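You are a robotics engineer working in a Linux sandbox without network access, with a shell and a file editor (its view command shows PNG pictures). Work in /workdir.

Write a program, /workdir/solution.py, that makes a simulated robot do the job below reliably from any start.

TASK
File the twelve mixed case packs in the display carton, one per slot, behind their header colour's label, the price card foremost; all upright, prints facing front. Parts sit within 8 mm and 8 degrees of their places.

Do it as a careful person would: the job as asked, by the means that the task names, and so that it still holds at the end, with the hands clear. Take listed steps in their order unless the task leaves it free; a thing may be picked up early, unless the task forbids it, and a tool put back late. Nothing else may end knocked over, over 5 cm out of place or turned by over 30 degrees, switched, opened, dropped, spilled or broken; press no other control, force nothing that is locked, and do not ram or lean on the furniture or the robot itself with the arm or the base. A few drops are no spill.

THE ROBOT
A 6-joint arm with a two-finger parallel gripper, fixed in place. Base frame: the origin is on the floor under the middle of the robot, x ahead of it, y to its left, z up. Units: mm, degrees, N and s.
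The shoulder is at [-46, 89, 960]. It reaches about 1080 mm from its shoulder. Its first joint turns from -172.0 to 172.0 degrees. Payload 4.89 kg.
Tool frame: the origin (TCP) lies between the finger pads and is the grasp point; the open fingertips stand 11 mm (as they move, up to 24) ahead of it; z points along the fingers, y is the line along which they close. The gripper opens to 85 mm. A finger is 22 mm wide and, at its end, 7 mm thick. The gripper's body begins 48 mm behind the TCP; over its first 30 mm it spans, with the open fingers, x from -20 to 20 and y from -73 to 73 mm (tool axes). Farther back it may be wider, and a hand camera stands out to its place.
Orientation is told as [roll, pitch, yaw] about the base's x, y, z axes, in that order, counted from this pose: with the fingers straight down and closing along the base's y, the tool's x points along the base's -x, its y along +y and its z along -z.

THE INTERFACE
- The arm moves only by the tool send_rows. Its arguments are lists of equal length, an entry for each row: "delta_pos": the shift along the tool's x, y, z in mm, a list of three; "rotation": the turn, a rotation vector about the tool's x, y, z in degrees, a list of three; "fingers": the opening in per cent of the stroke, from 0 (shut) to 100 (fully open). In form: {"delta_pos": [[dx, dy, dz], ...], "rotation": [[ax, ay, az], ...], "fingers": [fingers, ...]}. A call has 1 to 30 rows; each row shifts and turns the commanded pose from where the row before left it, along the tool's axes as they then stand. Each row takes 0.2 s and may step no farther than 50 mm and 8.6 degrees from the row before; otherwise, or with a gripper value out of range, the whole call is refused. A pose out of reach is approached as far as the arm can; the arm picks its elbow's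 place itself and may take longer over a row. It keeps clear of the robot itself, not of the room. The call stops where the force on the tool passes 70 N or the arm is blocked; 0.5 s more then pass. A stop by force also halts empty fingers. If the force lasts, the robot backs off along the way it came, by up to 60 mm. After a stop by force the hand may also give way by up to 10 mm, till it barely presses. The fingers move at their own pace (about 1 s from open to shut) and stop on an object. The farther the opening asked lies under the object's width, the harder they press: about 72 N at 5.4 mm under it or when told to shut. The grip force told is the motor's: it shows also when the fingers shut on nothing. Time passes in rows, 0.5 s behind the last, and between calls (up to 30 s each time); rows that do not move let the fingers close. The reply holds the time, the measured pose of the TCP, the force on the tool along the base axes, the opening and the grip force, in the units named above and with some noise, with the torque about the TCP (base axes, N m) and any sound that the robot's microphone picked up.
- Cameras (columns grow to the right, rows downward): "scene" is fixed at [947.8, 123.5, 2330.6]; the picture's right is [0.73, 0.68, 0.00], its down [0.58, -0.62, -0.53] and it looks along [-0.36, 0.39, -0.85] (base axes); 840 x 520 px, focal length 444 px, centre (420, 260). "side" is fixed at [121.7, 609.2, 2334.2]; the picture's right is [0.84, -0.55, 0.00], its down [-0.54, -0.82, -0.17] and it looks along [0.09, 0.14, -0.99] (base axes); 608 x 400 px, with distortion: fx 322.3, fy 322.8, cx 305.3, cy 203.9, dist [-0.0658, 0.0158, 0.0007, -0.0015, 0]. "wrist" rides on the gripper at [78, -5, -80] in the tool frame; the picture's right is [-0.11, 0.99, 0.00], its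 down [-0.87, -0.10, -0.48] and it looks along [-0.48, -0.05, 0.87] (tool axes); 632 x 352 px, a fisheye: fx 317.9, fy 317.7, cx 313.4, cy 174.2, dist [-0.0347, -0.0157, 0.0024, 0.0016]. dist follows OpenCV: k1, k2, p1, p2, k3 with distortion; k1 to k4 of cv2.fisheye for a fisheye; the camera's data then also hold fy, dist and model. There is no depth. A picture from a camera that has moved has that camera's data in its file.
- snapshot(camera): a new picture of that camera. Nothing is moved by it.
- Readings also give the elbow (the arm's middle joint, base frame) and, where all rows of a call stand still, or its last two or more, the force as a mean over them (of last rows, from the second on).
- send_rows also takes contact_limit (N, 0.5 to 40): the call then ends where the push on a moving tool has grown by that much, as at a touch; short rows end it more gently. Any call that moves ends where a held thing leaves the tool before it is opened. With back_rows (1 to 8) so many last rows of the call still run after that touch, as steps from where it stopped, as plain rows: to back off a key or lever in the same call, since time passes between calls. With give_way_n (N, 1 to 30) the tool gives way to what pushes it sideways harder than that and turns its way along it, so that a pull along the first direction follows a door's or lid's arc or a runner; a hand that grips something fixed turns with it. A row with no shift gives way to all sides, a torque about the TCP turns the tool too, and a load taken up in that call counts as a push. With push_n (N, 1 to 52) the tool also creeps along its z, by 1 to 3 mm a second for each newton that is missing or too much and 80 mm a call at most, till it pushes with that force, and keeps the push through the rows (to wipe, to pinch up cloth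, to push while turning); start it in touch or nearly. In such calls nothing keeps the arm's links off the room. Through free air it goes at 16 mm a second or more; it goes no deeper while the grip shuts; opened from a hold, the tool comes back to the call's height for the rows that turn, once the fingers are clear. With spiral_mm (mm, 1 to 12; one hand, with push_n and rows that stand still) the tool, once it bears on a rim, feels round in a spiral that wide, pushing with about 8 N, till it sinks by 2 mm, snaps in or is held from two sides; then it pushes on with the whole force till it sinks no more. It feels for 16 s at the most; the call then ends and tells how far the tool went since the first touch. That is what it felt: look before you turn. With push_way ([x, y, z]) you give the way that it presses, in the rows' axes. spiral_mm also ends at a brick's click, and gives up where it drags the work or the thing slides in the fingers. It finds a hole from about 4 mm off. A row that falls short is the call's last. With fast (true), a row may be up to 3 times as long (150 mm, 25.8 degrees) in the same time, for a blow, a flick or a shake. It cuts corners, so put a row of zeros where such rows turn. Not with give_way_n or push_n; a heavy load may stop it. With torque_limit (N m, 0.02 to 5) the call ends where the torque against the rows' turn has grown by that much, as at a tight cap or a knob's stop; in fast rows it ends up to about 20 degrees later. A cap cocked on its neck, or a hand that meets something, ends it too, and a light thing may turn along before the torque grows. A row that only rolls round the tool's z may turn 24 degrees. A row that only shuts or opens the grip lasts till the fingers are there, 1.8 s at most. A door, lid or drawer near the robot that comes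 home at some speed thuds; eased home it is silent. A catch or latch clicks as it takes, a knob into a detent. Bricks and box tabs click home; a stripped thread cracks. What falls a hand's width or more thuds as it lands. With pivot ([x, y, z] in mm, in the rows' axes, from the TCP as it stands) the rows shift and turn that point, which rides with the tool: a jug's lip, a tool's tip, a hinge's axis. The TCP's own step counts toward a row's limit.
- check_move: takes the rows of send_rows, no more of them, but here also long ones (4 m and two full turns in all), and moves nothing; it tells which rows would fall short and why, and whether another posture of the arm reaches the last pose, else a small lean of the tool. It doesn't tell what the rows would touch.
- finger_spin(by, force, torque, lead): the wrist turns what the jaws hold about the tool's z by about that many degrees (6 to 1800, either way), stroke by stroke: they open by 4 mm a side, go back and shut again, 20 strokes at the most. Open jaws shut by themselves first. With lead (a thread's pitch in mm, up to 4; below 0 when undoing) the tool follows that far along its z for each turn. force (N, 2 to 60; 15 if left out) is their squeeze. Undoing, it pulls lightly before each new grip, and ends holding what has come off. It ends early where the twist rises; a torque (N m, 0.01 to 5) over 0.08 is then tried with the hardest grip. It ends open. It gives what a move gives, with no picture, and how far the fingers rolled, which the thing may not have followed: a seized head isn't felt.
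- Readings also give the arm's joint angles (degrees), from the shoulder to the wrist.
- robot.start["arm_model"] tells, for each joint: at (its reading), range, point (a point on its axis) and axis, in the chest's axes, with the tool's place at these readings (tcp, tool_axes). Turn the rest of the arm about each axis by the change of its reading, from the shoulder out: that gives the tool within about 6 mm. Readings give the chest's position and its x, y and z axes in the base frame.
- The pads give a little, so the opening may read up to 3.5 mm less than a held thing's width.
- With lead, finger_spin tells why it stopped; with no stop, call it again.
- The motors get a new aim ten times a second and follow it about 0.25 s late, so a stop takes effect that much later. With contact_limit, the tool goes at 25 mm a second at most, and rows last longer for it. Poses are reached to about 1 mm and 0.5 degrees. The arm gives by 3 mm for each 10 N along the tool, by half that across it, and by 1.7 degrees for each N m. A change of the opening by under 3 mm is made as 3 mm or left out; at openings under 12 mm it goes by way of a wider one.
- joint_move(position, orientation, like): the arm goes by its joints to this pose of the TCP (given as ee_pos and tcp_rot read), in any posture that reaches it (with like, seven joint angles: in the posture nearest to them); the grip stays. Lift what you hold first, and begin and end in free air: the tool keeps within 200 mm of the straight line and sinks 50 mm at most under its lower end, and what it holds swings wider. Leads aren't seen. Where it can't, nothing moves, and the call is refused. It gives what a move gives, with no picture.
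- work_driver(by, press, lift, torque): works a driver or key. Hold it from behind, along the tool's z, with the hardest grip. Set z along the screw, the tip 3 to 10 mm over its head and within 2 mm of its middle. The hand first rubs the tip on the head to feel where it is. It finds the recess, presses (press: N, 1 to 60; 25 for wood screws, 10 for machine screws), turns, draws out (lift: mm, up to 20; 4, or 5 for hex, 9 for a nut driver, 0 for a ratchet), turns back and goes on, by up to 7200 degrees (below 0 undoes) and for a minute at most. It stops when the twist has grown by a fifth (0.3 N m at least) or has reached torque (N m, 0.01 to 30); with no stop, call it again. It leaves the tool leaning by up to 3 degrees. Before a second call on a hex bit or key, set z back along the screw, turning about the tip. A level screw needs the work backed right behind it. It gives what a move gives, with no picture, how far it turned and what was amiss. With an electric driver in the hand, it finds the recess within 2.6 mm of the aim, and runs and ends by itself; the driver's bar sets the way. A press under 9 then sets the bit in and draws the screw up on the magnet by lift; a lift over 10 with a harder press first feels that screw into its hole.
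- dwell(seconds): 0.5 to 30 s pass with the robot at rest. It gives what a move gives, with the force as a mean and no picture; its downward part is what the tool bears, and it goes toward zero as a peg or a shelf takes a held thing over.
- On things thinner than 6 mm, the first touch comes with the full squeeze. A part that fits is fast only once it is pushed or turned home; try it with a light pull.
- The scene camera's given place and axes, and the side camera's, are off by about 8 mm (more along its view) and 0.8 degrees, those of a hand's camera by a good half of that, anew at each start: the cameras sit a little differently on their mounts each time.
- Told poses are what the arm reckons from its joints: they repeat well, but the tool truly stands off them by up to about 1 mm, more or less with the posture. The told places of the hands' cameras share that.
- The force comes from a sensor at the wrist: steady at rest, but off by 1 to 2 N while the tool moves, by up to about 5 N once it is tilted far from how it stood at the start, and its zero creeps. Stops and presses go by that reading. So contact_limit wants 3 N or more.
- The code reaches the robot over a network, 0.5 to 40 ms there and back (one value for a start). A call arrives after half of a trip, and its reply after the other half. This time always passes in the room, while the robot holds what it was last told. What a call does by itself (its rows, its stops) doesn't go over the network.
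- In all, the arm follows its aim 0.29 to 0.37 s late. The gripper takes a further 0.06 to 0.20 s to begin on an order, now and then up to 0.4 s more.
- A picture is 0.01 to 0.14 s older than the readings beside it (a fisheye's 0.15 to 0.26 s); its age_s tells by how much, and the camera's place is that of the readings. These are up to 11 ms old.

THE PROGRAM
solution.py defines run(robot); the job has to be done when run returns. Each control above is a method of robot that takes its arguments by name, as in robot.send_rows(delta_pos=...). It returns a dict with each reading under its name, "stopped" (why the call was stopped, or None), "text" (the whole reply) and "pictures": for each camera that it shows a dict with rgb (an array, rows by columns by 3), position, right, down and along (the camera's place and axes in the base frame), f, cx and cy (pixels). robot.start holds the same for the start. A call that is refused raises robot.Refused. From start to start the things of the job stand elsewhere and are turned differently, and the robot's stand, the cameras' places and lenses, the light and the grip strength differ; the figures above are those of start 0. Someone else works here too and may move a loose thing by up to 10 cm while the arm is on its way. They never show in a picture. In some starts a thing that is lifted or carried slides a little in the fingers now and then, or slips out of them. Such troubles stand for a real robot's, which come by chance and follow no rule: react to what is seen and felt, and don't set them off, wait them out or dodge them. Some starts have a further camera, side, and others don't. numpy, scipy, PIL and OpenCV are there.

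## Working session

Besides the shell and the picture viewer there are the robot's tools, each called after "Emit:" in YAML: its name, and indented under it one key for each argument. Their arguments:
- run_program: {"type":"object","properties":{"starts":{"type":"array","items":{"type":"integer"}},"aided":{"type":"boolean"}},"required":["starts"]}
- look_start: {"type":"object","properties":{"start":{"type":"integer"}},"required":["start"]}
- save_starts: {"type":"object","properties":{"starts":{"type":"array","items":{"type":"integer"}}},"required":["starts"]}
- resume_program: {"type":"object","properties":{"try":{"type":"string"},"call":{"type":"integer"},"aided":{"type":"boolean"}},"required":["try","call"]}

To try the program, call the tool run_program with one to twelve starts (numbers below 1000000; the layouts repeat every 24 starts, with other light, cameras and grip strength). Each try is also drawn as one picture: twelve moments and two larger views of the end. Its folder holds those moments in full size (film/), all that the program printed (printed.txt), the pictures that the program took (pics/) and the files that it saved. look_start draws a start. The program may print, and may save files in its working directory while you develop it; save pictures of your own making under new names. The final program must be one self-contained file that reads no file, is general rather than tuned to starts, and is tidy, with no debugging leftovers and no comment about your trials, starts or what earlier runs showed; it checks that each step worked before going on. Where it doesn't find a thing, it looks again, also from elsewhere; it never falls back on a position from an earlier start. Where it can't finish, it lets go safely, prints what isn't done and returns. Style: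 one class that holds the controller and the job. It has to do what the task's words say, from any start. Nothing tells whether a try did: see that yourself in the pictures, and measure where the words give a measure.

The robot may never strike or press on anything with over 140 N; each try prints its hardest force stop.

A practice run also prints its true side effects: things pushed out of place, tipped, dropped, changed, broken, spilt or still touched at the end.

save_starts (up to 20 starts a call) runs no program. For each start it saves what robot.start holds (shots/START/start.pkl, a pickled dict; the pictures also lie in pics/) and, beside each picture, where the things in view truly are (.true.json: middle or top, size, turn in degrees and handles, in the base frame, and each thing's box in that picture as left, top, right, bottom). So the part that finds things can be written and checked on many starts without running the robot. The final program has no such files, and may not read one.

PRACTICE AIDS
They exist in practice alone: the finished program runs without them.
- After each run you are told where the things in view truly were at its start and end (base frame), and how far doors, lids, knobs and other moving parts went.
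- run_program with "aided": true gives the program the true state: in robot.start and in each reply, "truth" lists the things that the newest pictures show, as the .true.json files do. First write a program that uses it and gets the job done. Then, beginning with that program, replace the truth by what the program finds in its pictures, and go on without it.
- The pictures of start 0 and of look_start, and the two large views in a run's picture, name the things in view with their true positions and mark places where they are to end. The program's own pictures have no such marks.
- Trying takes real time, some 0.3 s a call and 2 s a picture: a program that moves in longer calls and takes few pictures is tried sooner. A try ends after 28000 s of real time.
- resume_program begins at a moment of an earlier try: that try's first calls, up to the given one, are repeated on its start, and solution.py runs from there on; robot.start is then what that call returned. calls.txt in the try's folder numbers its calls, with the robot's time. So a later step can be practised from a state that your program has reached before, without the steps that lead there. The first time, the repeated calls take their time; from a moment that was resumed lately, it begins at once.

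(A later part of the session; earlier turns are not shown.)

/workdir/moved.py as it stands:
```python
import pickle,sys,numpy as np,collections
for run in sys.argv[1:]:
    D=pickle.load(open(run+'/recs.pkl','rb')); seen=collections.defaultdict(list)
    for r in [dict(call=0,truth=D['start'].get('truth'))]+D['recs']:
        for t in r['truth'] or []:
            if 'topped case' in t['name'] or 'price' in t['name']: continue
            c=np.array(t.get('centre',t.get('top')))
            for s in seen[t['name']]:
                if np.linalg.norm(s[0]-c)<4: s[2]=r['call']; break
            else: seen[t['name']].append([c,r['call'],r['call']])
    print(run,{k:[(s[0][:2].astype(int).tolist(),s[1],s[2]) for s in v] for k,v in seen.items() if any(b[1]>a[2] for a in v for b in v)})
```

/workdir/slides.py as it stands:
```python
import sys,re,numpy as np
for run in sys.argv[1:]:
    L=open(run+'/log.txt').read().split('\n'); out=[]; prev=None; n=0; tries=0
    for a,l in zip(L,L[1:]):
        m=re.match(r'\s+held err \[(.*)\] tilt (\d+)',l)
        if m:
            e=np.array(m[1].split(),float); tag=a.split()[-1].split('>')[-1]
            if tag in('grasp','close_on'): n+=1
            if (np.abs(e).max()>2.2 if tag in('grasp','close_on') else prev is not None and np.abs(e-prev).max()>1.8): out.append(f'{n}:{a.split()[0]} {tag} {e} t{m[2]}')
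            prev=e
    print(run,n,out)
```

Emit:
run_program:
  starts: [1,2,3,5,6,9,10,11,12,13]
  aided: true

```text
start 1: the program ran to its end; ended at 656 s after 319 calls; force stops 0; side effects: none; picture: runs/012_start1/film.png
truly, at the start (base frame, mm): yellow-topped case pack middle [273.0, 851.0, 863.0], turned 49.0 degrees; teal-topped case pack middle [247.0, 872.0, 863.0], turned 49.0 degrees; pink-topped case pack middle [222.0, 894.0, 863.0], turned 49.0 degrees; pink-topped case pack middle [762.0, 390.0, 863.0], turned -137.0 degrees; yellow-topped case pack middle [785.0, 366.0, 863.0], turned -137.0 degrees; teal-topped case pack middle [348.0, 786.0, 863.0], turned 49.0 degrees; pink-topped case pack middle [693.0, 463.0, 863.0], turned -137.0 degrees; yellow-topped case pack middle [715.0, 439.0, 863.0], turned -137.0 degrees; teal-topped case pack middle [297.0, 830.0, 863.0], turned 49.0 degrees; yellow-topped case pack middle [322.0, 808.0, 863.0], turned 49.0 degrees; teal-topped case pack middle [738.0, 415.0, 863.0], turned -137.0 degrees; pink-topped case pack middle [807.0, 343.0, 863.0], turned -137.0 degrees; price card middle [688.0, 349.0, 793.0], turned -47.0 degrees; display carton middle [494.0, 608.0, 772.0], turned -35.0 degrees
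truly, at the end (base frame, mm): yellow-topped case pack middle [405.0, 666.0, 863.0], turned -35.0 degrees; teal-topped case pack middle [560.0, 513.0, 863.0], turned -34.0 degrees; pink-topped case pack middle [492.0, 606.0, 863.0], turned -35.0 degrees; pink-topped case pack middle [506.0, 624.0, 863.0], turned -35.0 degrees; yellow-topped case pack middle [386.0, 640.0, 863.0], turned -35.0 degrees; teal-topped case pack middle [592.0, 563.0, 863.0], turned -35.0 degrees; pink-topped case pack middle [527.0, 654.0, 863.0], turned -35.0 degrees; yellow-topped case pack middle [441.0, 716.0, 863.0], turned -35.0 degrees; teal-topped case pack middle [579.0, 541.0, 863.0], turned -35.0 degrees; yellow-topped case pack middle [422.0, 691.0, 863.0], turned -35.0 degrees; teal-topped case pack middle [614.0, 592.0, 863.0], turned -35.0 degrees; pink-topped case pack middle [470.0, 573.0, 863.0], turned -35.0 degrees; price card middle [457.0, 555.0, 793.0], turned -35.0 degrees; display carton middle [494.0, 608.0, 772.0], turned -35.0 degrees; delivery carton middle [735.0, 393.0, 772.0], turned -47.0 degrees; packed phone case middle [667.0, 773.0, 750.0], turned -37.0 degrees
VERDICT OK 13 worst 5.2 [] ['held#69', 'held#173', 'held#238', 'held#245', 'locate#310']

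start 2: the program ran to its end; ended at 827 s after 402 calls; force stops 1, the hardest at 70 N; side effects: filed b5 is still touched; picture: runs/012_start2/film.png
truly, at the start (base frame, mm): yellow-topped case pack middle [234.0, 757.0, 866.0], turned 55.0 degrees; teal-topped case pack middle [260.0, 739.0, 866.0], turned 55.0 degrees; pink-topped case pack middle [339.0, 683.0, 866.0], turned 55.0 degrees; pink-topped case pack middle [700.0, 318.0, 866.0], turned -138.0 degrees; yellow-topped case pack middle [786.0, 223.0, 866.0], turned -138.0 degrees; teal-topped case pack middle [313.0, 702.0, 866.0], turned 55.0 degrees; pink-topped case pack middle [721.0, 294.0, 866.0], turned -138.0 degrees; yellow-topped case pack middle [365.0, 665.0, 866.0], turned 55.0 degrees; teal-topped case pack middle [678.0, 341.0, 866.0], turned -138.0 degrees; yellow-topped case pack middle [765.0, 247.0, 866.0], turned -138.0 degrees; teal-topped case pack middle [286.0, 720.0, 866.0], turned 55.0 degrees; pink-topped case pack middle [743.0, 270.0, 866.0], turned -138.0 degrees; price card middle [672.0, 231.0, 797.0], turned -48.0 degrees; delivery carton middle [718.0, 273.0, 777.0], turned -48.0 degrees
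truly, at the end (base frame, mm): yellow-topped case pack middle [211.0, 744.0, 865.0], turned 57.0 degrees; teal-topped case pack middle [238.0, 726.0, 865.0], turned 57.0 degrees; pink-topped case pack middle [501.0, 492.0, 865.0], turned -49.0 degrees; pink-topped case pack middle [553.0, 536.0, 866.0], turned -49.0 degrees; yellow-topped case pack middle [787.0, 223.0, 866.0], turned -138.0 degrees; teal-topped case pack middle [599.0, 440.0, 865.0], turned -49.0 degrees; pink-topped case pack middle [531.0, 516.0, 866.0], turned -49.0 degrees; yellow-topped case pack middle [483.0, 613.0, 866.0], turned -49.0 degrees; teal-topped case pack middle [621.0, 459.0, 866.0], turned -49.0 degrees; yellow-topped case pack middle [765.0, 247.0, 866.0], turned -138.0 degrees; teal-topped case pack middle [270.0, 706.0, 905.0], turned 58.0 degrees; pink-topped case pack middle [743.0, 270.0, 866.0], turned -138.0 degrees; price card middle [465.0, 457.0, 797.0], turned -49.0 degrees; delivery carton middle [273.0, 683.0, 777.0], turned -33.0 degrees; bare phone case middle [442.0, 872.0, 756.0], turned -47.0 degrees; bare phone case middle [371.0, 942.0, 756.0], turned -47.0 degrees
lution.py", line 752, in transfer
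    raise RuntimeError("the held thing goes into neither slot")
RuntimeError: the held thing goes into neither slot
 ['held#214', 'held#219', 'held#226', 'held#232', 'held#240', 'held#248', 'held#256', 'locate#256', 'held#262', 'held#270', 'locate#270', 'held#275']

start 3: the program ran to its end; ended at 682 s after 330 calls; force stops 0; side effects: none; picture: runs/012_start3/film.png
truly, at the start (base frame, mm): yellow-topped case pack middle [185.0, 825.0, 874.0], turned 54.0 degrees; teal-topped case pack middle [756.0, 335.0, 874.0], turned 53.0 degrees; pink-topped case pack middle [785.0, 313.0, 874.0], turned 53.0 degrees; pink-topped case pack middle [244.0, 782.0, 874.0], turned 54.0 degrees; yellow-topped case pack middle [274.0, 760.0, 874.0], turned 54.0 degrees; teal-topped case pack middle [156.0, 846.0, 874.0], turned 54.0 degrees; pink-topped case pack middle [698.0, 380.0, 874.0], turned -127.0 degrees; yellow-topped case pack middle [215.0, 803.0, 874.0], turned -126.0 degrees; teal-topped case pack middle [640.0, 424.0, 874.0], turned -127.0 degrees; yellow-topped case pack middle [728.0, 357.0, 874.0], turned -127.0 degrees; teal-topped case pack middle [670.0, 402.0, 874.0], turned -127.0 degrees; pink-topped case pack middle [303.0, 739.0, 874.0], turned -126.0 degrees; price card middle [661.0, 295.0, 796.0], turned -37.0 degrees; display carton middle [475.0, 570.0, 773.0], turned -39.0 degrees
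truly, at the end (base frame, mm): yellow-topped case pack middle [355.0, 608.0, 874.0], turned -39.0 degrees; teal-topped case pack middle [541.0, 465.0, 874.0], turned -39.0 degrees; pink-topped case pack middle [449.0, 541.0, 874.0], turned -39.0 degrees; pink-topped case pack middle [472.0, 566.0, 874.0], turned -39.0 degrees; yellow-topped case pack middle [403.0, 666.0, 874.0], turned -39.0 degrees; teal-topped case pack middle [560.0, 486.0, 874.0], turned -39.0 degrees; pink-topped case pack middle [509.0, 615.0, 874.0], turned -39.0 degrees; yellow-topped case pack middle [377.0, 635.0, 874.0], turned -39.0 degrees; teal-topped case pack middle [602.0, 539.0, 874.0], turned -39.0 degrees; yellow-topped case pack middle [420.0, 689.0, 874.0], turned -39.0 degrees; teal-topped case pack middle [580.0, 515.0, 874.0], turned -39.0 degrees; pink-topped case pack middle [492.0, 594.0, 874.0], turned -39.0 degrees; price card middle [431.0, 514.0, 796.0], turned -39.0 degrees; display carton middle [475.0, 570.0, 773.0], turned -39.0 degrees; delivery carton middle [704.0, 351.0, 773.0], turned -37.0 degrees
VERDICT OK 13 worst 5.1 [] ['held#47', 'held#271']

start 5: the program ran to its end; ended at 465 s after 262 calls; force stops 0; side effects: pack d1 was pushed out of place; sleeve was pushed out of place; filed b2 is still touched; picture: runs/012_start5/film.png
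truly, at the start (base frame, mm): yellow-topped case pack middle [228.0, 764.0, 876.0], turned 45.0 degrees; teal-topped case pack middle [177.0, 815.0, 876.0], turned 45.0 degrees; pink-topped case pack middle [767.0, 306.0, 876.0], turned -133.0 degrees; pink-topped case pack middle [151.0, 842.0, 876.0], turned 45.0 degrees; yellow-topped case pack middle [202.0, 789.0, 876.0], turned 45.0 degrees; teal-topped case pack middle [684.0, 381.0, 876.0], turned -132.0 degrees; pink-topped case pack middle [281.0, 711.0, 876.0], turned 45.0 degrees; yellow-topped case pack middle [658.0, 404.0, 876.0], turned -132.0 degrees; teal-topped case pack middle [255.0, 737.0, 876.0], turned 45.0 degrees; yellow-topped case pack middle [739.0, 330.0, 876.0], turned -132.0 degrees; teal-topped case pack middle [712.0, 355.0, 876.0], turned -132.0 degrees; pink-topped case pack middle [631.0, 428.0, 876.0], turned -132.0 degrees; price card middle [641.0, 298.0, 798.0], turned -42.0 degrees
truly, at the end (base frame, mm): yellow-topped case pack middle [228.0, 764.0, 876.0], turned 45.0 degrees; teal-topped case pack middle [177.0, 815.0, 876.0], turned 45.0 degrees; pink-topped case pack middle [757.0, 304.0, 876.0], turned -126.0 degrees; pink-topped case pack middle [151.0, 842.0, 876.0], turned 45.0 degrees; yellow-topped case pack middle [202.0, 789.0, 876.0], turned 45.0 degrees; teal-topped case pack middle [674.0, 365.0, 876.0], turned -126.0 degrees; pink-topped case pack middle [281.0, 711.0, 876.0], turned 45.0 degrees; yellow-topped case pack middle [648.0, 392.0, 931.0], turned -126.0 degrees; teal-topped case pack middle [255.0, 737.0, 876.0], turned 45.0 degrees; yellow-topped case pack middle [727.0, 325.0, 876.0], turned -126.0 degrees; teal-topped case pack middle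 [698.0, 347.0, 876.0], turned -126.0 degrees; pink-topped case pack middle [581.0, 703.0, 876.0], turned -45.0 degrees; price card middle [644.0, 295.0, 794.0], turned -36.0 degrees; delivery carton middle [675.0, 337.0, 775.0], turned -36.0 degrees; screen glass middle [827.0, 515.0, 754.0], turned -13.0 degrees; customer phone middle [827.0, 515.0, 749.0], turned -13.0 degrees
lution.py", line 752, in transfer
    raise RuntimeError("the held thing goes into neither slot")
RuntimeError: the held thing goes into neither slot
 ['held#45', 'held#76', 'held#84', 'locate#84', 'held#91', 'locate#91', 'held#97', 'locate#97', 'held#102', 'locate#102', 'held#110', 'locate#110']

start 6: the program ran to its end; ended at 708 s after 342 calls; force stops 0; side effects: none; picture: runs/012_start6/film.png
truly, at the start (base frame, mm): yellow-topped case pack middle [363.0, 781.0, 870.0], turned 45.0 degrees; teal-topped case pack middle [338.0, 805.0, 870.0], turned 45.0 degrees; pink-topped case pack middle [410.0, 734.0, 870.0], turned 45.0 degrees; pink-topped case pack middle [386.0, 758.0, 870.0], turned 45.0 degrees; yellow-topped case pack middle [822.0, 411.0, 870.0], turned -130.0 degrees; teal-topped case pack middle [315.0, 829.0, 870.0], turned 45.0 degrees; pink-topped case pack middle [872.0, 368.0, 870.0], turned -130.0 degrees; yellow-topped case pack middle [795.0, 434.0, 870.0], turned -130.0 degrees; teal-topped case pack middle [847.0, 390.0, 870.0], turned -130.0 degrees; yellow-topped case pack middle [290.0, 853.0, 870.0], turned 45.0 degrees; teal-topped case pack middle [769.0, 455.0, 870.0], turned -130.0 degrees; pink-topped case pack middle [898.0, 346.0, 870.0], turned -130.0 degrees; price card middle [777.0, 339.0, 798.0], turned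 -40.0 degrees
truly, at the end (base frame, mm): yellow-topped case pack middle [491.0, 642.0, 870.0], turned -48.0 degrees; teal-topped case pack middle [640.0, 485.0, 870.0], turned -48.0 degrees; pink-topped case pack middle [613.0, 608.0, 870.0], turned -48.0 degrees; pink-topped case pack middle [591.0, 587.0, 870.0], turned -48.0 degrees; yellow-topped case pack middle [515.0, 663.0, 870.0], turned -47.0 degrees; teal-topped case pack middle [610.0, 459.0, 870.0], turned -48.0 degrees; pink-topped case pack middle [566.0, 563.0, 870.0], turned -48.0 degrees; yellow-topped case pack middle [538.0, 684.0, 870.0], turned -48.0 degrees; teal-topped case pack middle [657.0, 499.0, 870.0], turned -48.0 degrees; yellow-topped case pack middle [465.0, 619.0, 870.0], turned -48.0 degrees; teal-topped case pack middle [684.0, 525.0, 870.0], turned -48.0 degrees; pink-topped case pack middle [538.0, 538.0, 870.0], turned -48.0 degrees; price card middle [521.0, 523.0, 798.0], turned -48.0 degrees; display carton middle [569.0, 567.0, 776.0], turned -48.0 degrees; delivery carton middle [340.0, 778.0, 776.0], turned -45.0 degrees; delivery carton middle [820.0, 389.0, 776.0], turned -40.0 degrees
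VERDICT OK 13 worst 6.1 [] ['held#48']

start 9: the program ran to its end; ended at 665 s after 322 calls; force stops 0; side effects: none; picture: runs/012_start9/film.png
truly, at the start (base frame, mm): yellow-topped case pack middle [858.0, 280.0, 878.0], turned -137.0 degrees; teal-topped case pack middle [316.0, 800.0, 878.0], turned 40.0 degrees; pink-topped case pack middle [810.0, 332.0, 878.0], turned -137.0 degrees; pink-topped case pack middle [361.0, 745.0, 878.0], turned 40.0 degrees; yellow-topped case pack middle [384.0, 718.0, 878.0], turned 40.0 degrees; teal-topped case pack middle [761.0, 384.0, 878.0], turned -137.0 degrees; pink-topped case pack middle [293.0, 827.0, 878.0], turned 40.0 degrees; yellow-topped case pack middle [407.0, 690.0, 878.0], turned 40.0 degrees; teal-topped case pack middle [786.0, 357.0, 878.0], turned -137.0 degrees; yellow-topped case pack middle [882.0, 254.0, 878.0], turned -137.0 degrees; teal-topped case pack middle [339.0, 772.0, 878.0], turned 40.0 degrees; pink-topped case pack middle [834.0, 306.0, 878.0], turned -137.0 degrees; price card middle [760.0, 256.0, 803.0], turned -47.0 degrees; delivery carton middle [333.0, 749.0, 780.0], turned -50.0 degrees; display carton middle [579.0, 525.0, 780.0], turned -50.0 degrees
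truly, at the end (base frame, mm): yellow-topped case pack middle [501.0, 609.0, 878.0], turned -50.0 degrees; teal-topped case pack middle [623.0, 413.0, 878.0], turned -50.0 degrees; pink-topped case pack middle [622.0, 560.0, 878.0], turned -50.0 degrees; pink-topped case pack middle [574.0, 519.0, 878.0], turned -50.0 degrees; yellow-topped case pack middle [522.0, 626.0, 878.0], turned -50.0 degrees; teal-topped case pack middle [699.0, 476.0, 878.0], turned -50.0 degrees; pink-topped case pack middle [550.0, 500.0, 878.0], turned -50.0 degrees; yellow-topped case pack middle [548.0, 648.0, 878.0], turned -50.0 degrees; teal-topped case pack middle [674.0, 455.0, 878.0], turned -50.0 degrees; yellow-topped case pack middle [473.0, 583.0, 878.0], turned -50.0 degrees; teal-topped case pack middle [644.0, 430.0, 878.0], turned -50.0 degrees; pink-topped case pack middle [596.0, 540.0, 878.0], turned -50.0 degrees; price card middle [527.0, 482.0, 803.0], turned -50.0 degrees; display carton middle [579.0, 525.0, 780.0], turned -50.0 degrees; delivery carton middle [334.0, 749.0, 780.0], turned -50.0 degrees
VERDICT OK 13 worst 4.5 [] []

start 10: the program ran to its end; ended at 682 s after 322 calls; force stops 0; side effects: none; picture: runs/012_start10/film.png
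truly, at the start (base frame, mm): yellow-topped case pack middle [397.0, 681.0, 883.0], turned 39.0 degrees; teal-topped case pack middle [419.0, 653.0, 883.0], turned 39.0 degrees; pink-topped case pack middle [855.0, 69.0, 883.0], turned -140.0 degrees; pink-topped case pack middle [461.0, 602.0, 883.0], turned 39.0 degrees; yellow-topped case pack middle [483.0, 574.0, 883.0], turned 39.0 degrees; teal-topped case pack middle [506.0, 546.0, 883.0], turned 39.0 degrees; pink-topped case pack middle [790.0, 147.0, 883.0], turned 40.0 degrees; yellow-topped case pack middle [809.0, 124.0, 883.0], turned 40.0 degrees; teal-topped case pack middle [442.0, 624.0, 883.0], turned 39.0 degrees; yellow-topped case pack middle [763.0, 179.0, 883.0], turned 40.0 degrees; teal-topped case pack middle [836.0, 91.0, 883.0], turned 40.0 degrees; pink-topped case pack middle [882.0, 36.0, 883.0], turned -140.0 degrees; price card middle [754.0, 51.0, 806.0], turned -50.0 degrees; delivery carton middle [437.0, 602.0, 783.0], turned -51.0 degrees
truly, at the end (base frame, mm): yellow-topped case pack middle [518.0, 405.0, 883.0], turned -50.0 degrees; teal-topped case pack middle [663.0, 228.0, 883.0], turned -50.0 degrees; pink-topped case pack middle [616.0, 337.0, 883.0], turned -50.0 degrees; pink-topped case pack middle [643.0, 359.0, 883.0], turned -50.0 degrees; yellow-topped case pack middle [542.0, 427.0, 883.0], turned -51.0 degrees; teal-topped case pack middle [720.0, 273.0, 883.0], turned -51.0 degrees; pink-topped case pack middle [672.0, 385.0, 883.0], turned -51.0 degrees; yellow-topped case pack middle [569.0, 449.0, 883.0], turned -51.0 degrees; teal-topped case pack middle [690.0, 249.0, 883.0], turned -51.0 degrees; yellow-topped case pack middle [595.0, 469.0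, 883.0], turned -50.0 degrees; teal-topped case pack middle [742.0, 292.0, 883.0], turned -50.0 degrees; pink-topped case pack middle [591.0, 317.0, 883.0], turned -50.0 degrees; price card middle [571.0, 301.0, 806.0], turned -50.0 degrees; display carton middle [625.0, 346.0, 783.0], turned -50.0 degrees; delivery carton middle [808.0, 96.0, 783.0], turned -50.0 degrees
VERDICT OK 13 worst 5.3 [] ['held#201', 'locate#313']

start 11: the program ran to its end; ended at 663 s after 314 calls; force stops 0; side effects: none; picture: runs/012_start11/film.png
truly, at the start (base frame, mm): yellow-topped case pack middle [393.0, 761.0, 884.0], turned -145.0 degrees; teal-topped case pack middle [357.0, 813.0, 884.0], turned 35.0 degrees; pink-topped case pack middle [417.0, 728.0, 884.0], turned 35.0 degrees; pink-topped case pack middle [336.0, 841.0, 884.0], turned -145.0 degrees; yellow-topped case pack middle [377.0, 785.0, 884.0], turned 35.0 degrees; teal-topped case pack middle [433.0, 705.0, 884.0], turned 35.0 degrees; pink-topped case pack middle [855.0, 319.0, 884.0], turned 39.0 degrees; yellow-topped case pack middle [829.0, 351.0, 884.0], turned 39.0 degrees; teal-topped case pack middle [895.0, 271.0, 884.0], turned -141.0 degrees; yellow-topped case pack middle [784.0, 405.0, 884.0], turned 39.0 degrees; teal-topped case pack middle [810.0, 373.0, 884.0], turned -141.0 degrees; pink-topped case pack middle [877.0, 293.0, 884.0], turned 39.0 degrees; price card middle [775.0, 281.0, 810.0], turned -51.0 degrees; delivery carton middle [827.0, 324.0, 788.0], turned -51.0 degrees
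truly, at the end (base frame, mm): yellow-topped case pack middle [522.0, 617.0, 884.0], turned -41.0 degrees; teal-topped case pack middle [686.0, 465.0, 884.0], turned -41.0 degrees; pink-topped case pack middle [626.0, 567.0, 884.0], turned -41.0 degrees; pink-topped case pack middle [605.0, 542.0, 884.0], turned -41.0 degrees; yellow-topped case pack middle [502.0, 591.0, 884.0], turned -42.0 degrees; teal-topped case pack middle [711.0, 494.0, 884.0], turned -41.0 degrees; pink-topped case pack middle [645.0, 587.0, 884.0], turned -41.0 degrees; yellow-topped case pack middle [545.0, 642.0, 884.0], turned -41.0 degrees; teal-topped case pack middle [662.0, 442.0, 884.0], turned -41.0 degrees; yellow-topped case pack middle [565.0, 665.0, 884.0], turned -41.0 degrees; teal-topped case pack middle [732.0, 519.0, 884.0], turned -41.0 degrees; pink-topped case pack middle [584.0, 517.0, 884.0], turned -41.0 degrees; price card middle [564.0, 496.0, 810.0], turned -41.0 degrees; display carton middle [609.0, 547.0, 788.0], turned -41.0 degrees; delivery carton middle [827.0, 324.0, 788.0], turned -51.0 degrees
VERDICT OK 13 worst 5.4 [] []

start 12: the program ran to its end; ended at 850 s after 419 calls; force stops 0; side effects: none; picture: runs/012_start12/film.png
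truly, at the start (base frame, mm): yellow-topped case pack middle [839.0, 302.0, 865.0], turned -123.0 degrees; teal-topped case pack middle [895.0, 267.0, 865.0], turned -122.0 degrees; pink-topped case pack middle [250.0, 717.0, 865.0], turned 53.0 degrees; pink-topped case pack middle [867.0, 284.0, 865.0], turned -122.0 degrees; yellow-topped case pack middle [330.0, 657.0, 865.0], turned 53.0 degrees; teal-topped case pack middle [383.0, 616.0, 865.0], turned 53.0 degrees; pink-topped case pack middle [754.0, 357.0, 865.0], turned -123.0 degrees; yellow-topped case pack middle [276.0, 698.0, 865.0], turned 52.0 degrees; teal-topped case pack middle [810.0, 321.0, 865.0], turned -123.0 degrees; yellow-topped case pack middle [302.0, 678.0, 865.0], turned 53.0 degrees; teal-topped case pack middle [355.0, 637.0, 865.0], turned 53.0 degrees; pink-topped case pack middle [782.0, 338.0, 865.0], turned -123.0 degrees; price card middle [777.0, 244.0, 794.0], turned -33.0 degrees
truly, at the end (base frame, mm): yellow-topped case pack middle [504.0, 580.0, 865.0], turned -29.0 degrees; teal-topped case pack middle [644.0, 396.0, 865.0], turned -29.0 degrees; pink-topped case pack middle [563.0, 468.0, 865.0], turned -29.0 degrees; pink-topped case pack middle [550.0, 443.0, 865.0], turned -29.0 degrees; yellow-topped case pack middle [488.0, 551.0, 865.0], turned -29.0 degrees; teal-topped case pack middle [673.0, 448.0, 865.0], turned -29.0 degrees; pink-topped case pack middle [594.0, 521.0, 865.0], turned -29.0 degrees; yellow-topped case pack middle [460.0, 496.0, 865.0], turned -29.0 degrees; teal-topped case pack middle [691.0, 477.0, 865.0], turned -29.0 degrees; yellow-topped case pack middle [473.0, 522.0, 865.0], turned -29.0 degrees; teal-topped case pack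 middle [657.0, 416.0, 865.0], turned -29.0 degrees; pink-topped case pack middle [582.0, 500.0, 865.0], turned -29.0 degrees; price card middle [538.0, 421.0, 794.0], turned -29.0 degrees; display carton middle [569.0, 477.0, 773.0], turned -29.0 degrees; delivery carton middle [812.0, 298.0, 773.0], turned -33.0 degrees; packed phone case middle [740.0, 650.0, 751.0], turned -42.0 degrees
VERDICT OK 13 worst 5.5 [] ['locate#364']

start 13: the program ran to its end; ended at 659 s after 323 calls; force stops 0; side effects: none; picture: runs/012_start13/film.png
truly, at the start (base frame, mm): yellow-topped case pack middle [230.0, 743.0, 875.0], turned 51.0 degrees; teal-topped case pack middle [290.0, 695.0, 875.0], turned 51.0 degrees; pink-topped case pack middle [317.0, 672.0, 875.0], turned -129.0 degrees; pink-topped case pack middle [202.0, 765.0, 875.0], turned 51.0 degrees; yellow-topped case pack middle [345.0, 650.0, 875.0], turned 51.0 degrees; teal-topped case pack middle [262.0, 717.0, 875.0], turned -129.0 degrees; pink-topped case pack middle [744.0, 255.0, 875.0], turned 51.0 degrees; yellow-topped case pack middle [684.0, 303.0, 875.0], turned -129.0 degrees; teal-topped case pack middle [712.0, 281.0, 875.0], turned -129.0 degrees; yellow-topped case pack middle [795.0, 214.0, 875.0], turned 51.0 degrees; teal-topped case pack middle [767.0, 237.0, 875.0], turned -129.0 degrees; pink-topped case pack middle [656.0, 325.0, 875.0], turned -129.0 degrees; price card middle [673.0, 199.0, 799.0], turned -39.0 degrees; display carton middle [492.0, 482.0, 777.0], turned -37.0 degrees
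truly, at the end (base frame, mm): yellow-topped case pack middle [397.0, 546.0, 875.0], turned -37.0 degrees; teal-topped case pack middle [595.0, 432.0, 875.0], turned -37.0 degrees; pink-topped case pack middle [488.0, 477.0, 875.0], turned -37.0 degrees; pink-topped case pack middle [470.0, 450.0, 875.0], turned -37.0 degrees; yellow-topped case pack middle [416.0, 572.0, 875.0], turned -37.0 degrees; teal-topped case pack middle [577.0, 406.0, 875.0], turned -37.0 degrees; pink-topped case pack middle [506.0, 498.0, 875.0], turned -37.0 degrees; yellow-topped case pack middle [437.0, 599.0, 875.0], turned -37.0 degrees; teal-topped case pack middle [620.0, 464.0, 875.0], turned -37.0 degrees; yellow-topped case pack middle [377.0, 519.0, 875.0], turned -37.0 degrees; teal-topped case pack middle [559.0, 380.0, 875.0], turned -37.0 degrees; pink-topped case pack middle [529.0, 530.0, 875.0], turned -37.0 degrees; price card middle [451.0, 427.0, 799.0], turned -37.0 degrees; display carton middle [492.0, 482.0, 777.0], turned -37.0 degrees; delivery carton middle [262.0, 693.0, 777.0], turned -39.0 degrees
VERDICT OK 13 worst 5.1 [] ['held#50', 'held#75']
```

```bash
cd /workdir; python3 slides.py runs/012* | cut -c1-330; python3 moved.py runs/012* | cut -c1-200; awk '/#72 /,/#92 /' runs/012_start5/log.txt | cut -c1-150
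```

```text
runs/012_start1 13 ['2:#69 insert [ 1.2  0.6 -3.6] t0', '7:#173 insert [-1.6  0.2 -5.5] t0', '10:#238 insert [ 2.   0.3 -7.9] t1', '12:#287 insert [ 0.4  0.2 -2.6] t0']
runs/012_start10 13 ['7:#178 insert [-0.6 -0.1 -2.2] t0', '8:#201 insert [-0.2 -0.8 -4.2] t0']
runs/012_start11 13 []
runs/012_start12 14 []
runs/012_start13 13 ['1:#50 insert [-0.4  0.6 -7.9] t0', '2:#75 insert [ 0.4  0.3 -5.3] t0', '13:#313 insert [-2.  -0.5 -1.6] t0']
runs/012_start2 8 ['8:#214 insert [ -1.   -1.3 -25.9] t1', '8:#295 insert [  0.2   0.1 -30.6] t1', '8:#305 insert [ -7.2  -6.1 -30.8] t6', '8:#312 insert [  0.3   0.6 -24. ] t1']
runs/012_start3 13 ['1:#47 insert [ 0.1  0.1 -3.9] t0', '8:#202 insert [ 0.5 -0.1 -1.8] t0', '11:#271 insert [ -0.1   0.1 -10.1] t0']
runs/012_start5 2 ['1:#45 insert [-0.7  0.  -7.7] t0', '2:#76 insert [  0.6  12.9 -31.9] t6', '2:#84 insert [  1.   10.1 -32.7] t4', '2:#102 insert [  0.4  14.8 -32.5] t7', '2:#110 insert [  0.1  10.9 -32.6] t5', '2:#141 insert [  0.5  11.4 -32.5] t4', '2:#164 insert [ -0.2  16.7 -31.8] t2', '2:#173 insert [ -2.8   9.8 -33. ] t5
runs/012_start6 13 ['1:#48 insert [ 0.2 -0.2 -6.7] t0']
runs/012_start9 13 []
runs/012_start1 {}
runs/012_start10 {}
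runs/012_start11 {}
runs/012_start12 {}
runs/012_start13 {}
runs/012_start2 {'delivery carton': [([718, 273], 0, 295), ([292, 695], 7, 211), ([281, 680], 305, 372), ([277, 676], 348, 364), ([272, 674], 379, 379), ([276, 683], 386, 402), ([268, 672], 391, 391)]
runs/012_start3 {}
runs/012_start5 {'display carton': [([456, 563], 3, 76), ([465, 574], 84, 84), ([472, 583], 91, 91), ([481, 590], 97, 97), ([481, 596], 102, 102), ([493, 602], 110, 110), ([498, 617], 118, 118), ([510
runs/012_start6 {}
runs/012_start9 {}
  #72 mv set_fingers 135.1 [658.8, 403.9, 988.9] [-0.4, -0.3, 47.7] [0.4, -0.5, -0.3] 2.0 
#73 pic 24 file>grasp>close_on
   held err [-0.9  0.   0.4] tilt 1 yaw -180
   -> grasp [(-51.0, 17.5, 'card')] True
  #74 mv carry 137.1 [659.0, 404.0, 1069.3] [-0.2, -0.3, 47.7] [0.1, -0.1, -1.1] 2.0 
  #75 mv carry 143.0 [409.2, 685.1, 1069.2] [0.0, -0.2, 137.9] [-0.2, -0.3, -0.4] 2.3 
   -> carry [(-51.0, 17.5, 'card'), (-108.0, 55.5, 'yellow')] True
#76 pic 25 file>transfer>insert
   held err [  0.6  12.9 -31.9] tilt 6 yaw -180
   search dis 0.78 moved [ 0.6  0.2  0.  -0. ] err [ 0.5  0.7 -0.8 -0.1] 2nd 0.44
  #77 mv insert 144.9 [410.9, 686.1, 1060.2] [0.1, -0.1, 137.9] [-0.1, -0.6, -0.6] 2.3 
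  #78 mv trim 146.2 [410.8, 687.3, 1061.2] [0.2, -0.5, 137.8] [-0.3, 0.0, -0.7] 2.3 
  #79 mv trim 147.5 [411.5, 686.7, 1060.0] [0.2, -0.7, 137.8] [-0.6, -0.1, -0.6] 2.3 
  #80 mv trim 148.8 [410.5, 685.6, 1060.8] [-0.2, -0.2, 137.8] [-0.1, -0.4, -0.7] 2.3 
  #81 mv insert 155.4 [410.4, 685.4, 1035.3] [-0.2, -0.2, 137.8] [-0.8, -1.6, 3.6] 2.0 
  #82 mv insert 157.2 [410.6, 685.2, 1028.8] [-0.2, -0.2, 137.8] [-0.1, -0.3, 0.0] 2.0 ['stopped in row 6: the force on the tool changed by as much as
  #83 mv insert 159.3 [410.2, 685.4, 1060.1] [-0.2, -0.2, 138.3] [0.0, -0.1, -1.2] 2.0 
#84 pic 26 file>transfer>insert
   held err [  1.   10.1 -32.7] tilt 4 yaw 180
   search dis 0.79 moved [ 9.5 11.2  0.  -0.1] err [ 0.7  1.2 -0.8 -0.2] 2nd 0.42
  #85 mv insert 161.2 [418.3, 698.8, 1060.9] [0.0, -0.2, 137.8] [-0.4, -1.0, -1.0] 2.3 
  #86 mv trim 162.6 [418.9, 699.5, 1060.8] [0.0, -0.2, 137.8] [-0.4, -0.6, -0.7] 2.3 
  #87 mv trim 163.9 [417.9, 699.8, 1060.8] [0.0, 0.0, 137.8] [0.0, -1.3, -0.1] 2.3 
  #88 mv insert 170.4 [417.6, 699.4, 1034.5] [0.0, -0.2, 137.7] [0.0, -0.6, 0.2] 2.0 
  #89 mv insert 172.3 [417.6, 699.1, 1028.0] [0.0, -0.3, 137.6] [-0.7, -1.1, 0.5] 2.0 ['stopped in row 7: the force on the tool changed by as much as 
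  #90 mv insert 174.4 [417.9, 699.7, 1061.0] [-0.1, -0.2, 137.7] [0.2, -0.4, -1.1] 2.0 
#91 pic 27 file>transfer>insert
   held err [  0.5  11.3 -32.7] tilt 5 yaw -180
   search dis 0.8 moved [ 7.1  8.9  0.  -0.2] err [ 0.9  1.2 -0.8 -0.4] 2nd 0.44
  #92 mv insert 176.3 [429.7, 704.9, 1060.7] [0.0, -0.5, 137.7] [-1.0, -0.1, -0.2] 2.3 
```

```bash
cd /workdir && awk '/#210 /,/#272 /' runs/012_start2/log.txt | grep -v trim | cut -c1-135; grep -n "70 N\|passed" runs/012_start2/log.txt | cut -c1-250 | head -3; grep -n "\-> .*False\|> inspect.*None" runs/012_start*/log.txt | cut -c1-150
```

```text
  #210 mv set_fingers 429.5 [290.0, 719.1, 964.9] [-0.1, 0.2, 55.2] [-1.1, 0.0, 0.3] 2.1 
#211 pic 55 file>grasp>close_on
   held err [-0.4  0.4  0.3] tilt 0 yaw 0
   -> grasp [(-17.0, 17.5, 'card')] True
  #212 mv carry 431.3 [289.7, 718.7, 1035.5] [0.0, 0.2, 55.2] [-1.1, 0.2, -0.4] 2.1 
  #213 mv carry 437.1 [580.3, 407.7, 1034.1] [0.2, 0.4, -48.5] [-0.9, -0.2, 0.0] 2.1 
   -> carry [(-17.0, 17.5, 'card'), (108.0, -8.5, 'teal')] True
#214 pic 56 file>transfer>insert
   held err [ -1.   -1.3 -25.9] tilt 1 yaw 1
   search dis 0.82 moved [0.8 0.8 0.  0.3] err [-0.2  0.4 -0.9 -0.1] 2nd 0.39
  #215 mv insert 439.1 [581.1, 409.5, 1028.3] [0.1, 0.1, -48.1] [-0.9, -0.1, -0.4] 2.1 
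  #216 mv insert 444.9 [581.1, 409.8, 1005.0] [0.1, 0.1, -48.1] [-1.3, 0.0, -0.2] 2.1 
  #217 mv insert 447.6 [581.3, 409.6, 990.1] [0.1, 0.1, -48.1] [-0.6, 0.2, 0.0] 2.1 ['stopped in row 10: the force on the tool changed 
  #218 mv insert 449.6 [580.9, 409.5, 1027.9] [0.1, 0.1, -48.1] [-0.7, -0.2, -1.1] 2.1 
#219 pic 57 file>transfer>insert
   held err [ -0.8   0.1 -25.7] tilt 0 yaw 0
   search dis 0.86 moved [-0.  0.  0.  0.] err [-0.3  0.4 -0.9 -0.1] 2nd 0.43
  #220 mv insert 451.6 [580.5, 410.5, 1027.8] [0.1, 0.1, -48.1] [-1.0, -0.1, -0.6] 2.1 
  #223 mv insert 460.0 [580.2, 412.0, 1004.5] [-0.1, 0.2, -48.1] [-0.8, -0.8, -0.5] 2.1 
  #224 mv insert 462.6 [580.1, 412.7, 990.4] [-0.1, 0.1, -48.1] [-0.1, -0.6, 0.1] 2.1 ['stopped in row 10: the force on the tool change
  #225 mv insert 464.7 [580.2, 412.2, 1027.5] [-0.1, 0.3, -48.1] [-0.7, -0.6, -1.1] 2.1 
#226 pic 58 file>transfer>insert
   held err [ -0.1  -0.1 -25.3] tilt 0 yaw 0
   search dis 0.84 moved [-1.1  1.5  0.  -0. ] err [-0.1  1.4 -0.9 -0.1] 2nd 0.41
  #227 mv insert 466.6 [582.1, 409.5, 1028.3] [-0.1, 0.5, -48.1] [-1.0, -0.1, -1.2] 2.1 
  #229 mv insert 473.7 [582.9, 408.6, 1004.5] [-0.1, 0.5, -48.1] [-1.0, -0.2, -0.4] 2.1 
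  #230 mv insert 476.3 [582.7, 408.7, 990.7] [-0.1, 0.5, -48.1] [-0.8, -0.4, -0.3] 2.1 ['stopped in row 10: the force on the tool chang
  #231 mv insert 478.4 [582.1, 409.2, 1028.0] [-0.1, 0.5, -48.1] [-1.4, 0.4, -1.6] 2.1 
#232 pic 59 file>transfer>insert
   held err [ -0.3   0.6 -25.8] tilt 0 yaw 0
   search dis 0.84 moved [-0.2 -0.2  0.  -0.1] err [-0.1  1.1 -0.9 -0.2] 2nd 0.45
  #233 mv insert 480.3 [578.1, 413.9, 1027.8] [-0.2, -0.4, -48.1] [-0.1, -1.3, -0.7] 2.1 
  #237 mv insert 490.1 [578.1, 413.1, 1004.4] [0.0, 0.7, -48.1] [-0.8, -0.6, -0.4] 2.1 
  #238 mv insert 492.6 [578.1, 413.3, 990.7] [0.1, 0.7, -48.1] [-0.7, -0.2, -0.2] 2.1 ['stopped in row 10: the force on the tool change
  #239 mv insert 494.7 [578.1, 413.1, 1028.2] [0.0, 0.7, -48.1] [-1.1, -0.1, -1.7] 2.1 
#240 pic 60 file>transfer>insert
   held err [  0.    0.5 -25. ] tilt 1 yaw 0
   search dis 0.86 moved [-2.5  3.2  0.  -0.1] err [ 0.2  0.2 -0.9 -0.3] 2nd 0.38
  #241 mv insert 496.6 [580.4, 411.4, 1027.9] [-0.1, 0.5, -48.6] [-1.6, 0.7, -1.0] 2.1 
  #245 mv insert 506.3 [580.5, 411.9, 1005.2] [-0.3, -0.5, -48.1] [-1.2, 0.1, -0.6] 2.1 
  #246 mv insert 509.0 [580.7, 412.0, 990.5] [-0.3, -0.4, -48.1] [-1.1, -0.1, -0.3] 2.1 ['stopped in row 11: the force on the tool chan
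  #247 mv insert 511.1 [580.8, 411.6, 1028.2] [-0.3, -0.4, -48.1] [-1.1, 0.1, -1.6] 2.1 
#248 pic 61 file>transfer>insert
   held err [ -1.    0.3 -25. ] tilt 0 yaw 0
   search dis 0.81 moved [ 1.8 -2.8  0.  -0. ] err [-0.1  0.3 -0.9 -0.3] 2nd 0.39
  #249 mv insert 512.9 [575.9, 415.4, 1028.4] [0.3, -0.6, -48.1] [0.4, -1.2, -0.5] 2.1 
  #253 mv insert 522.7 [575.2, 416.2, 1004.8] [0.0, 0.6, -48.1] [-0.2, -0.9, -0.1] 2.1 
  #254 mv insert 525.2 [575.6, 416.0, 990.7] [0.1, 0.7, -48.1] [-0.7, -0.5, -0.1] 2.1 ['stopped in row 10: the force on the tool change
  #255 mv insert 527.3 [575.3, 416.0, 1027.9] [0.1, 0.7, -48.1] [-0.3, -1.1, -1.3] 2.1 
#256 pic 62 file>transfer>insert
   held err [ -0.2   0.2 -25.7] tilt 1 yaw 0
   search dis 0.85 moved [-4.7  5.7  0.  -0.2] err [-0.5  1.  -0.9 -0.5] 2nd 0.37
  #257 mv insert 529.2 [577.7, 412.1, 1028.1] [-0.1, 0.4, -48.7] [-2.1, 1.4, -0.6] 2.1 
  #259 mv insert 536.3 [579.5, 411.3, 1004.8] [-0.1, 0.2, -48.7] [-1.5, 1.0, -0.3] 2.1 
  #260 mv insert 538.9 [580.1, 411.9, 990.4] [-0.1, 0.0, -48.7] [-1.6, 0.6, -0.5] 2.1 ['stopped in row 10: the force on the tool change
  #261 mv insert 540.9 [579.8, 411.9, 1027.9] [-0.1, 0.0, -48.7] [-1.0, 0.4, -1.5] 2.1 
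#262 pic 63 file>transfer>insert
   held err [ -0.7   0.3 -25.7] tilt 0 yaw 0
   search dis 0.82 moved [ 3.2 -4.   0.   0.1] err [-0.3  1.1 -0.9 -0.4] 2nd 0.41
  #263 mv insert 542.8 [572.6, 418.1, 1028.2] [0.0, -0.4, -48.3] [0.1, -1.5, -0.9] 2.1 
  #267 mv insert 552.5 [572.3, 417.5, 1004.0] [0.2, 0.6, -48.3] [-1.1, -0.4, -0.5] 2.1 
  #268 mv insert 555.0 [572.3, 417.7, 990.9] [0.2, 0.6, -48.3] [-0.9, -0.1, 0.1] 2.1 ['stopped in row 10: the force on the tool changed
  #269 mv insert 557.1 [572.0, 417.6, 1027.8] [0.2, 0.6, -48.3] [-1.1, 0.0, -1.1] 2.1 
#270 pic 64 file>transfer>insert
   held err [ -1.1  -0.3 -25.6] tilt 1 yaw 0
   search dis 0.86 moved [-6.4  6.5  0.  -0.4] err [-0.2  0.5 -0.9  0.2] 2nd 0.36
  #271 mv insert 559.0 [576.4, 412.5, 1028.2] [0.0, 0.2, -48.8] [-1.9, 1.3, -0.9] 2.1 
  #272 mv insert 564.9 [576.4, 412.8, 1004.7] [0.0, -0.1, -48.8] [-1.5, 0.4, -0.2] 2.1 
463:  #308 mv trim 640.2 [280.2, 706.5, 1033.2] [-0.6, 0.5, 56.8] [-1.9, -2.3, 4.1] 2.1 ['stops so far: 1, the hardest at 70 N', 'stopped in row 3: the force on the tool passed its limit at 70 N (the readings are from after the stop); the commanded p
464:  #309 mv trim 641.5 [277.9, 705.6, 1032.5] [0.2, -0.1, 57.2] [0.5, 0.8, 11.3] 2.1 ['stops so far: 1, the hardest at 70 N']
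465:  #310 mv insert 642.7 [277.3, 705.7, 1031.5] [0.2, 0.0, 57.2] [-1.0, -0.4, -1.4] 1.5 ['stops so far: 1, the hardest at 70 N', 'stopped in row 3: the force on the tool changed by as much as was aske']
runs/012_start1/log.txt:46:   -> inspect [(0.0, -66.3, 'card')] None
runs/012_start10/log.txt:46:   -> inspect [(0.0, -66.3, 'card')] None
runs/012_start11/log.txt:46:   -> inspect [(0.0, -66.3, 'card')] None
runs/012_start12/log.txt:46:   -> inspect [(0.0, -66.3, 'card')] None
runs/012_start12/log.txt:212:   -> insert [(0.0, 23.5, 'pink')] False
runs/012_start13/log.txt:46:   -> inspect [(0.0, -66.3, 'card')] None
runs/012_start2/log.txt:46:   -> inspect [(0.0, -66.3, 'card')] None
runs/012_start2/log.txt:454:   -> insert [(108.0, -8.5, 'teal')] False
runs/012_start2/log.txt:578:   -> insert [(-17.0, 17.5, 'card')] False
runs/012_start3/log.txt:46:   -> inspect [(0.0, -66.3, 'card')] None
runs/012_start5/log.txt:46:   -> inspect [(0.0, -66.3, 'card')] None
runs/012_start5/log.txt:241:   -> insert [(-108.0, 55.5, 'yellow')] False
runs/012_start5/log.txt:357:   -> insert [(-51.0, 17.5, 'card')] False
runs/012_start6/log.txt:46:   -> inspect [(0.0, -66.3, 'card')] None
runs/012_start9/log.txt:46:   -> inspect [(0.0, -66.3, 'card')] None
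```

```bash
cd /workdir && sed -n 200,226p runs/012_start12/log.txt | cut -c1-190; grep -B1 -A3 "#364 " runs/012_start12/log.txt | cut -c1-150; grep -c trim runs/012_start*/log.txt
```

```text
   search dis 0.93 moved [ 0.1 -0.2  0.  -0. ] err [ 0.3  1.1 -0.8  0.1] 2nd 0.64
  #134 mv insert 253.8 [569.6, 504.1, 1032.4] [-0.2, -0.3, 150.8] [0.7, 0.2, -0.6] 1.9 
  #135 mv trim 255.1 [568.9, 504.3, 1032.2] [-0.2, -0.3, 150.8] [0.5, -0.1, -0.4] 1.9 
  #136 mv insert 260.1 [568.7, 504.2, 1015.5] [-0.1, -0.4, 150.8] [0.6, 0.4, 0.8] 1.9 ['stopped in row 22: the force on the tool changed by as much as was ask']
  #137 mv insert 261.7 [568.6, 504.4, 1032.4] [-0.1, -0.6, 150.8] [0.0, 0.0, -0.7] 1.9 
#138 pic 36 file>transfer>insert
   held err [0.2 0.8 0.2] tilt 0 yaw -180
   search dis 0.92 moved [-0.2 -0.1  0.   0. ] err [ 0.2  0.9 -0.8  0.1] 2nd 0.62
  #139 mv insert 263.6 [592.5, 492.1, 1032.2] [-0.3, -0.1, 151.3] [-0.6, 0.0, 0.0] 1.9 
  #140 mv trim 264.9 [590.3, 491.3, 1031.8] [-0.3, -0.1, 151.3] [0.0, 0.5, -0.5] 1.9 
  #141 mv insert 270.0 [590.1, 491.3, 1015.8] [-0.2, 0.0, 151.3] [0.4, 0.4, 1.3] 1.9 ['stopped in row 23: the force on the tool changed by as much as was ask']
  #142 mv insert 271.6 [590.3, 491.5, 1032.3] [-0.3, -0.1, 151.3] [0.0, 0.0, -0.8] 1.9 
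   -> insert [(0.0, 23.5, 'pink')] False
  #143 mv carry 272.5 [590.5, 491.2, 1040.4] [-0.3, -0.1, 151.3] [0.2, 0.0, -0.6] 1.9 
  #144 mv carry 278.3 [779.1, 341.0, 1039.8] [0.0, 0.0, 57.4] [0.4, 0.0, 0.1] 1.9 
   -> carry [(0.0, 23.5, 'pink'), (-51.0, 17.5, 'card')] True
#145 pic 37 file>transfer>insert
   held err [ 0.  -0.5 -0.2] tilt 0 yaw 180
   search del 0.84 moved [-0.2 -0.1  0.   0.1] err [-0.2  0.7 -0.8  0.3] 2nd 0.53
  #146 mv insert 280.3 [779.2, 340.6, 1032.5] [0.0, 0.0, 57.4] [0.3, 0.4, 0.6] 1.9 
  #147 mv trim 281.5 [780.3, 341.2, 1032.5] [0.0, 0.0, 57.4] [0.0, -0.2, -0.1] 1.9 
  #148 mv trim 282.8 [779.9, 342.3, 1032.2] [0.0, 0.0, 57.4] [0.2, 0.2, 0.0] 1.9 
  #149 mv trim 284.0 [779.8, 341.1, 1032.0] [0.0, 0.0, 57.4] [0.4, 0.0, -0.2] 1.9 
  #150 mv insert 290.1 [779.9, 341.2, 1007.4] [0.0, 0.0, 57.4] [-0.2, 0.4, 0.0] 1.9 
  #151 mv insert 294.9 [779.9, 341.8, 967.1] [0.0, 0.0, 57.4] [-0.4, -0.6, 2.7] 1.9 
   -> insert [(-51.0, 17.5, 'card')] True
  #152 mv set_fingers 296.2 [779.8, 341.5, 966.5] [0.0, 0.0, 57.4] [0.1, -0.2, 0.3] 15.9 
   -> carry [(-85.0, 17.5, 'card'), (0.0, -8.5, 'pink')] True
#364 pic 86 file>transfer>insert
   held err [0.  0.1 0.3] tilt 0 yaw 0
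   search dis 0.43 moved [0. 0. 0. 0.] err [-0.1  1.1 -0.8  0.1] 2nd 0.5
  #365 mv insert 738.2 [565.8, 469.9, 1032.5] [0.2, 0.0, -29.3] [0.5, 0.5, 0.8] 1.9 
runs/012_start1/log.txt:34
runs/012_start10/log.txt:41
runs/012_start11/log.txt:33
runs/012_start12/log.txt:67
runs/012_start13/log.txt:40
runs/012_start2/log.txt:83
runs/012_start3/log.txt:49
runs/012_start5/log.txt:71
runs/012_start6/log.txt:45
runs/012_start9/log.txt:37
```

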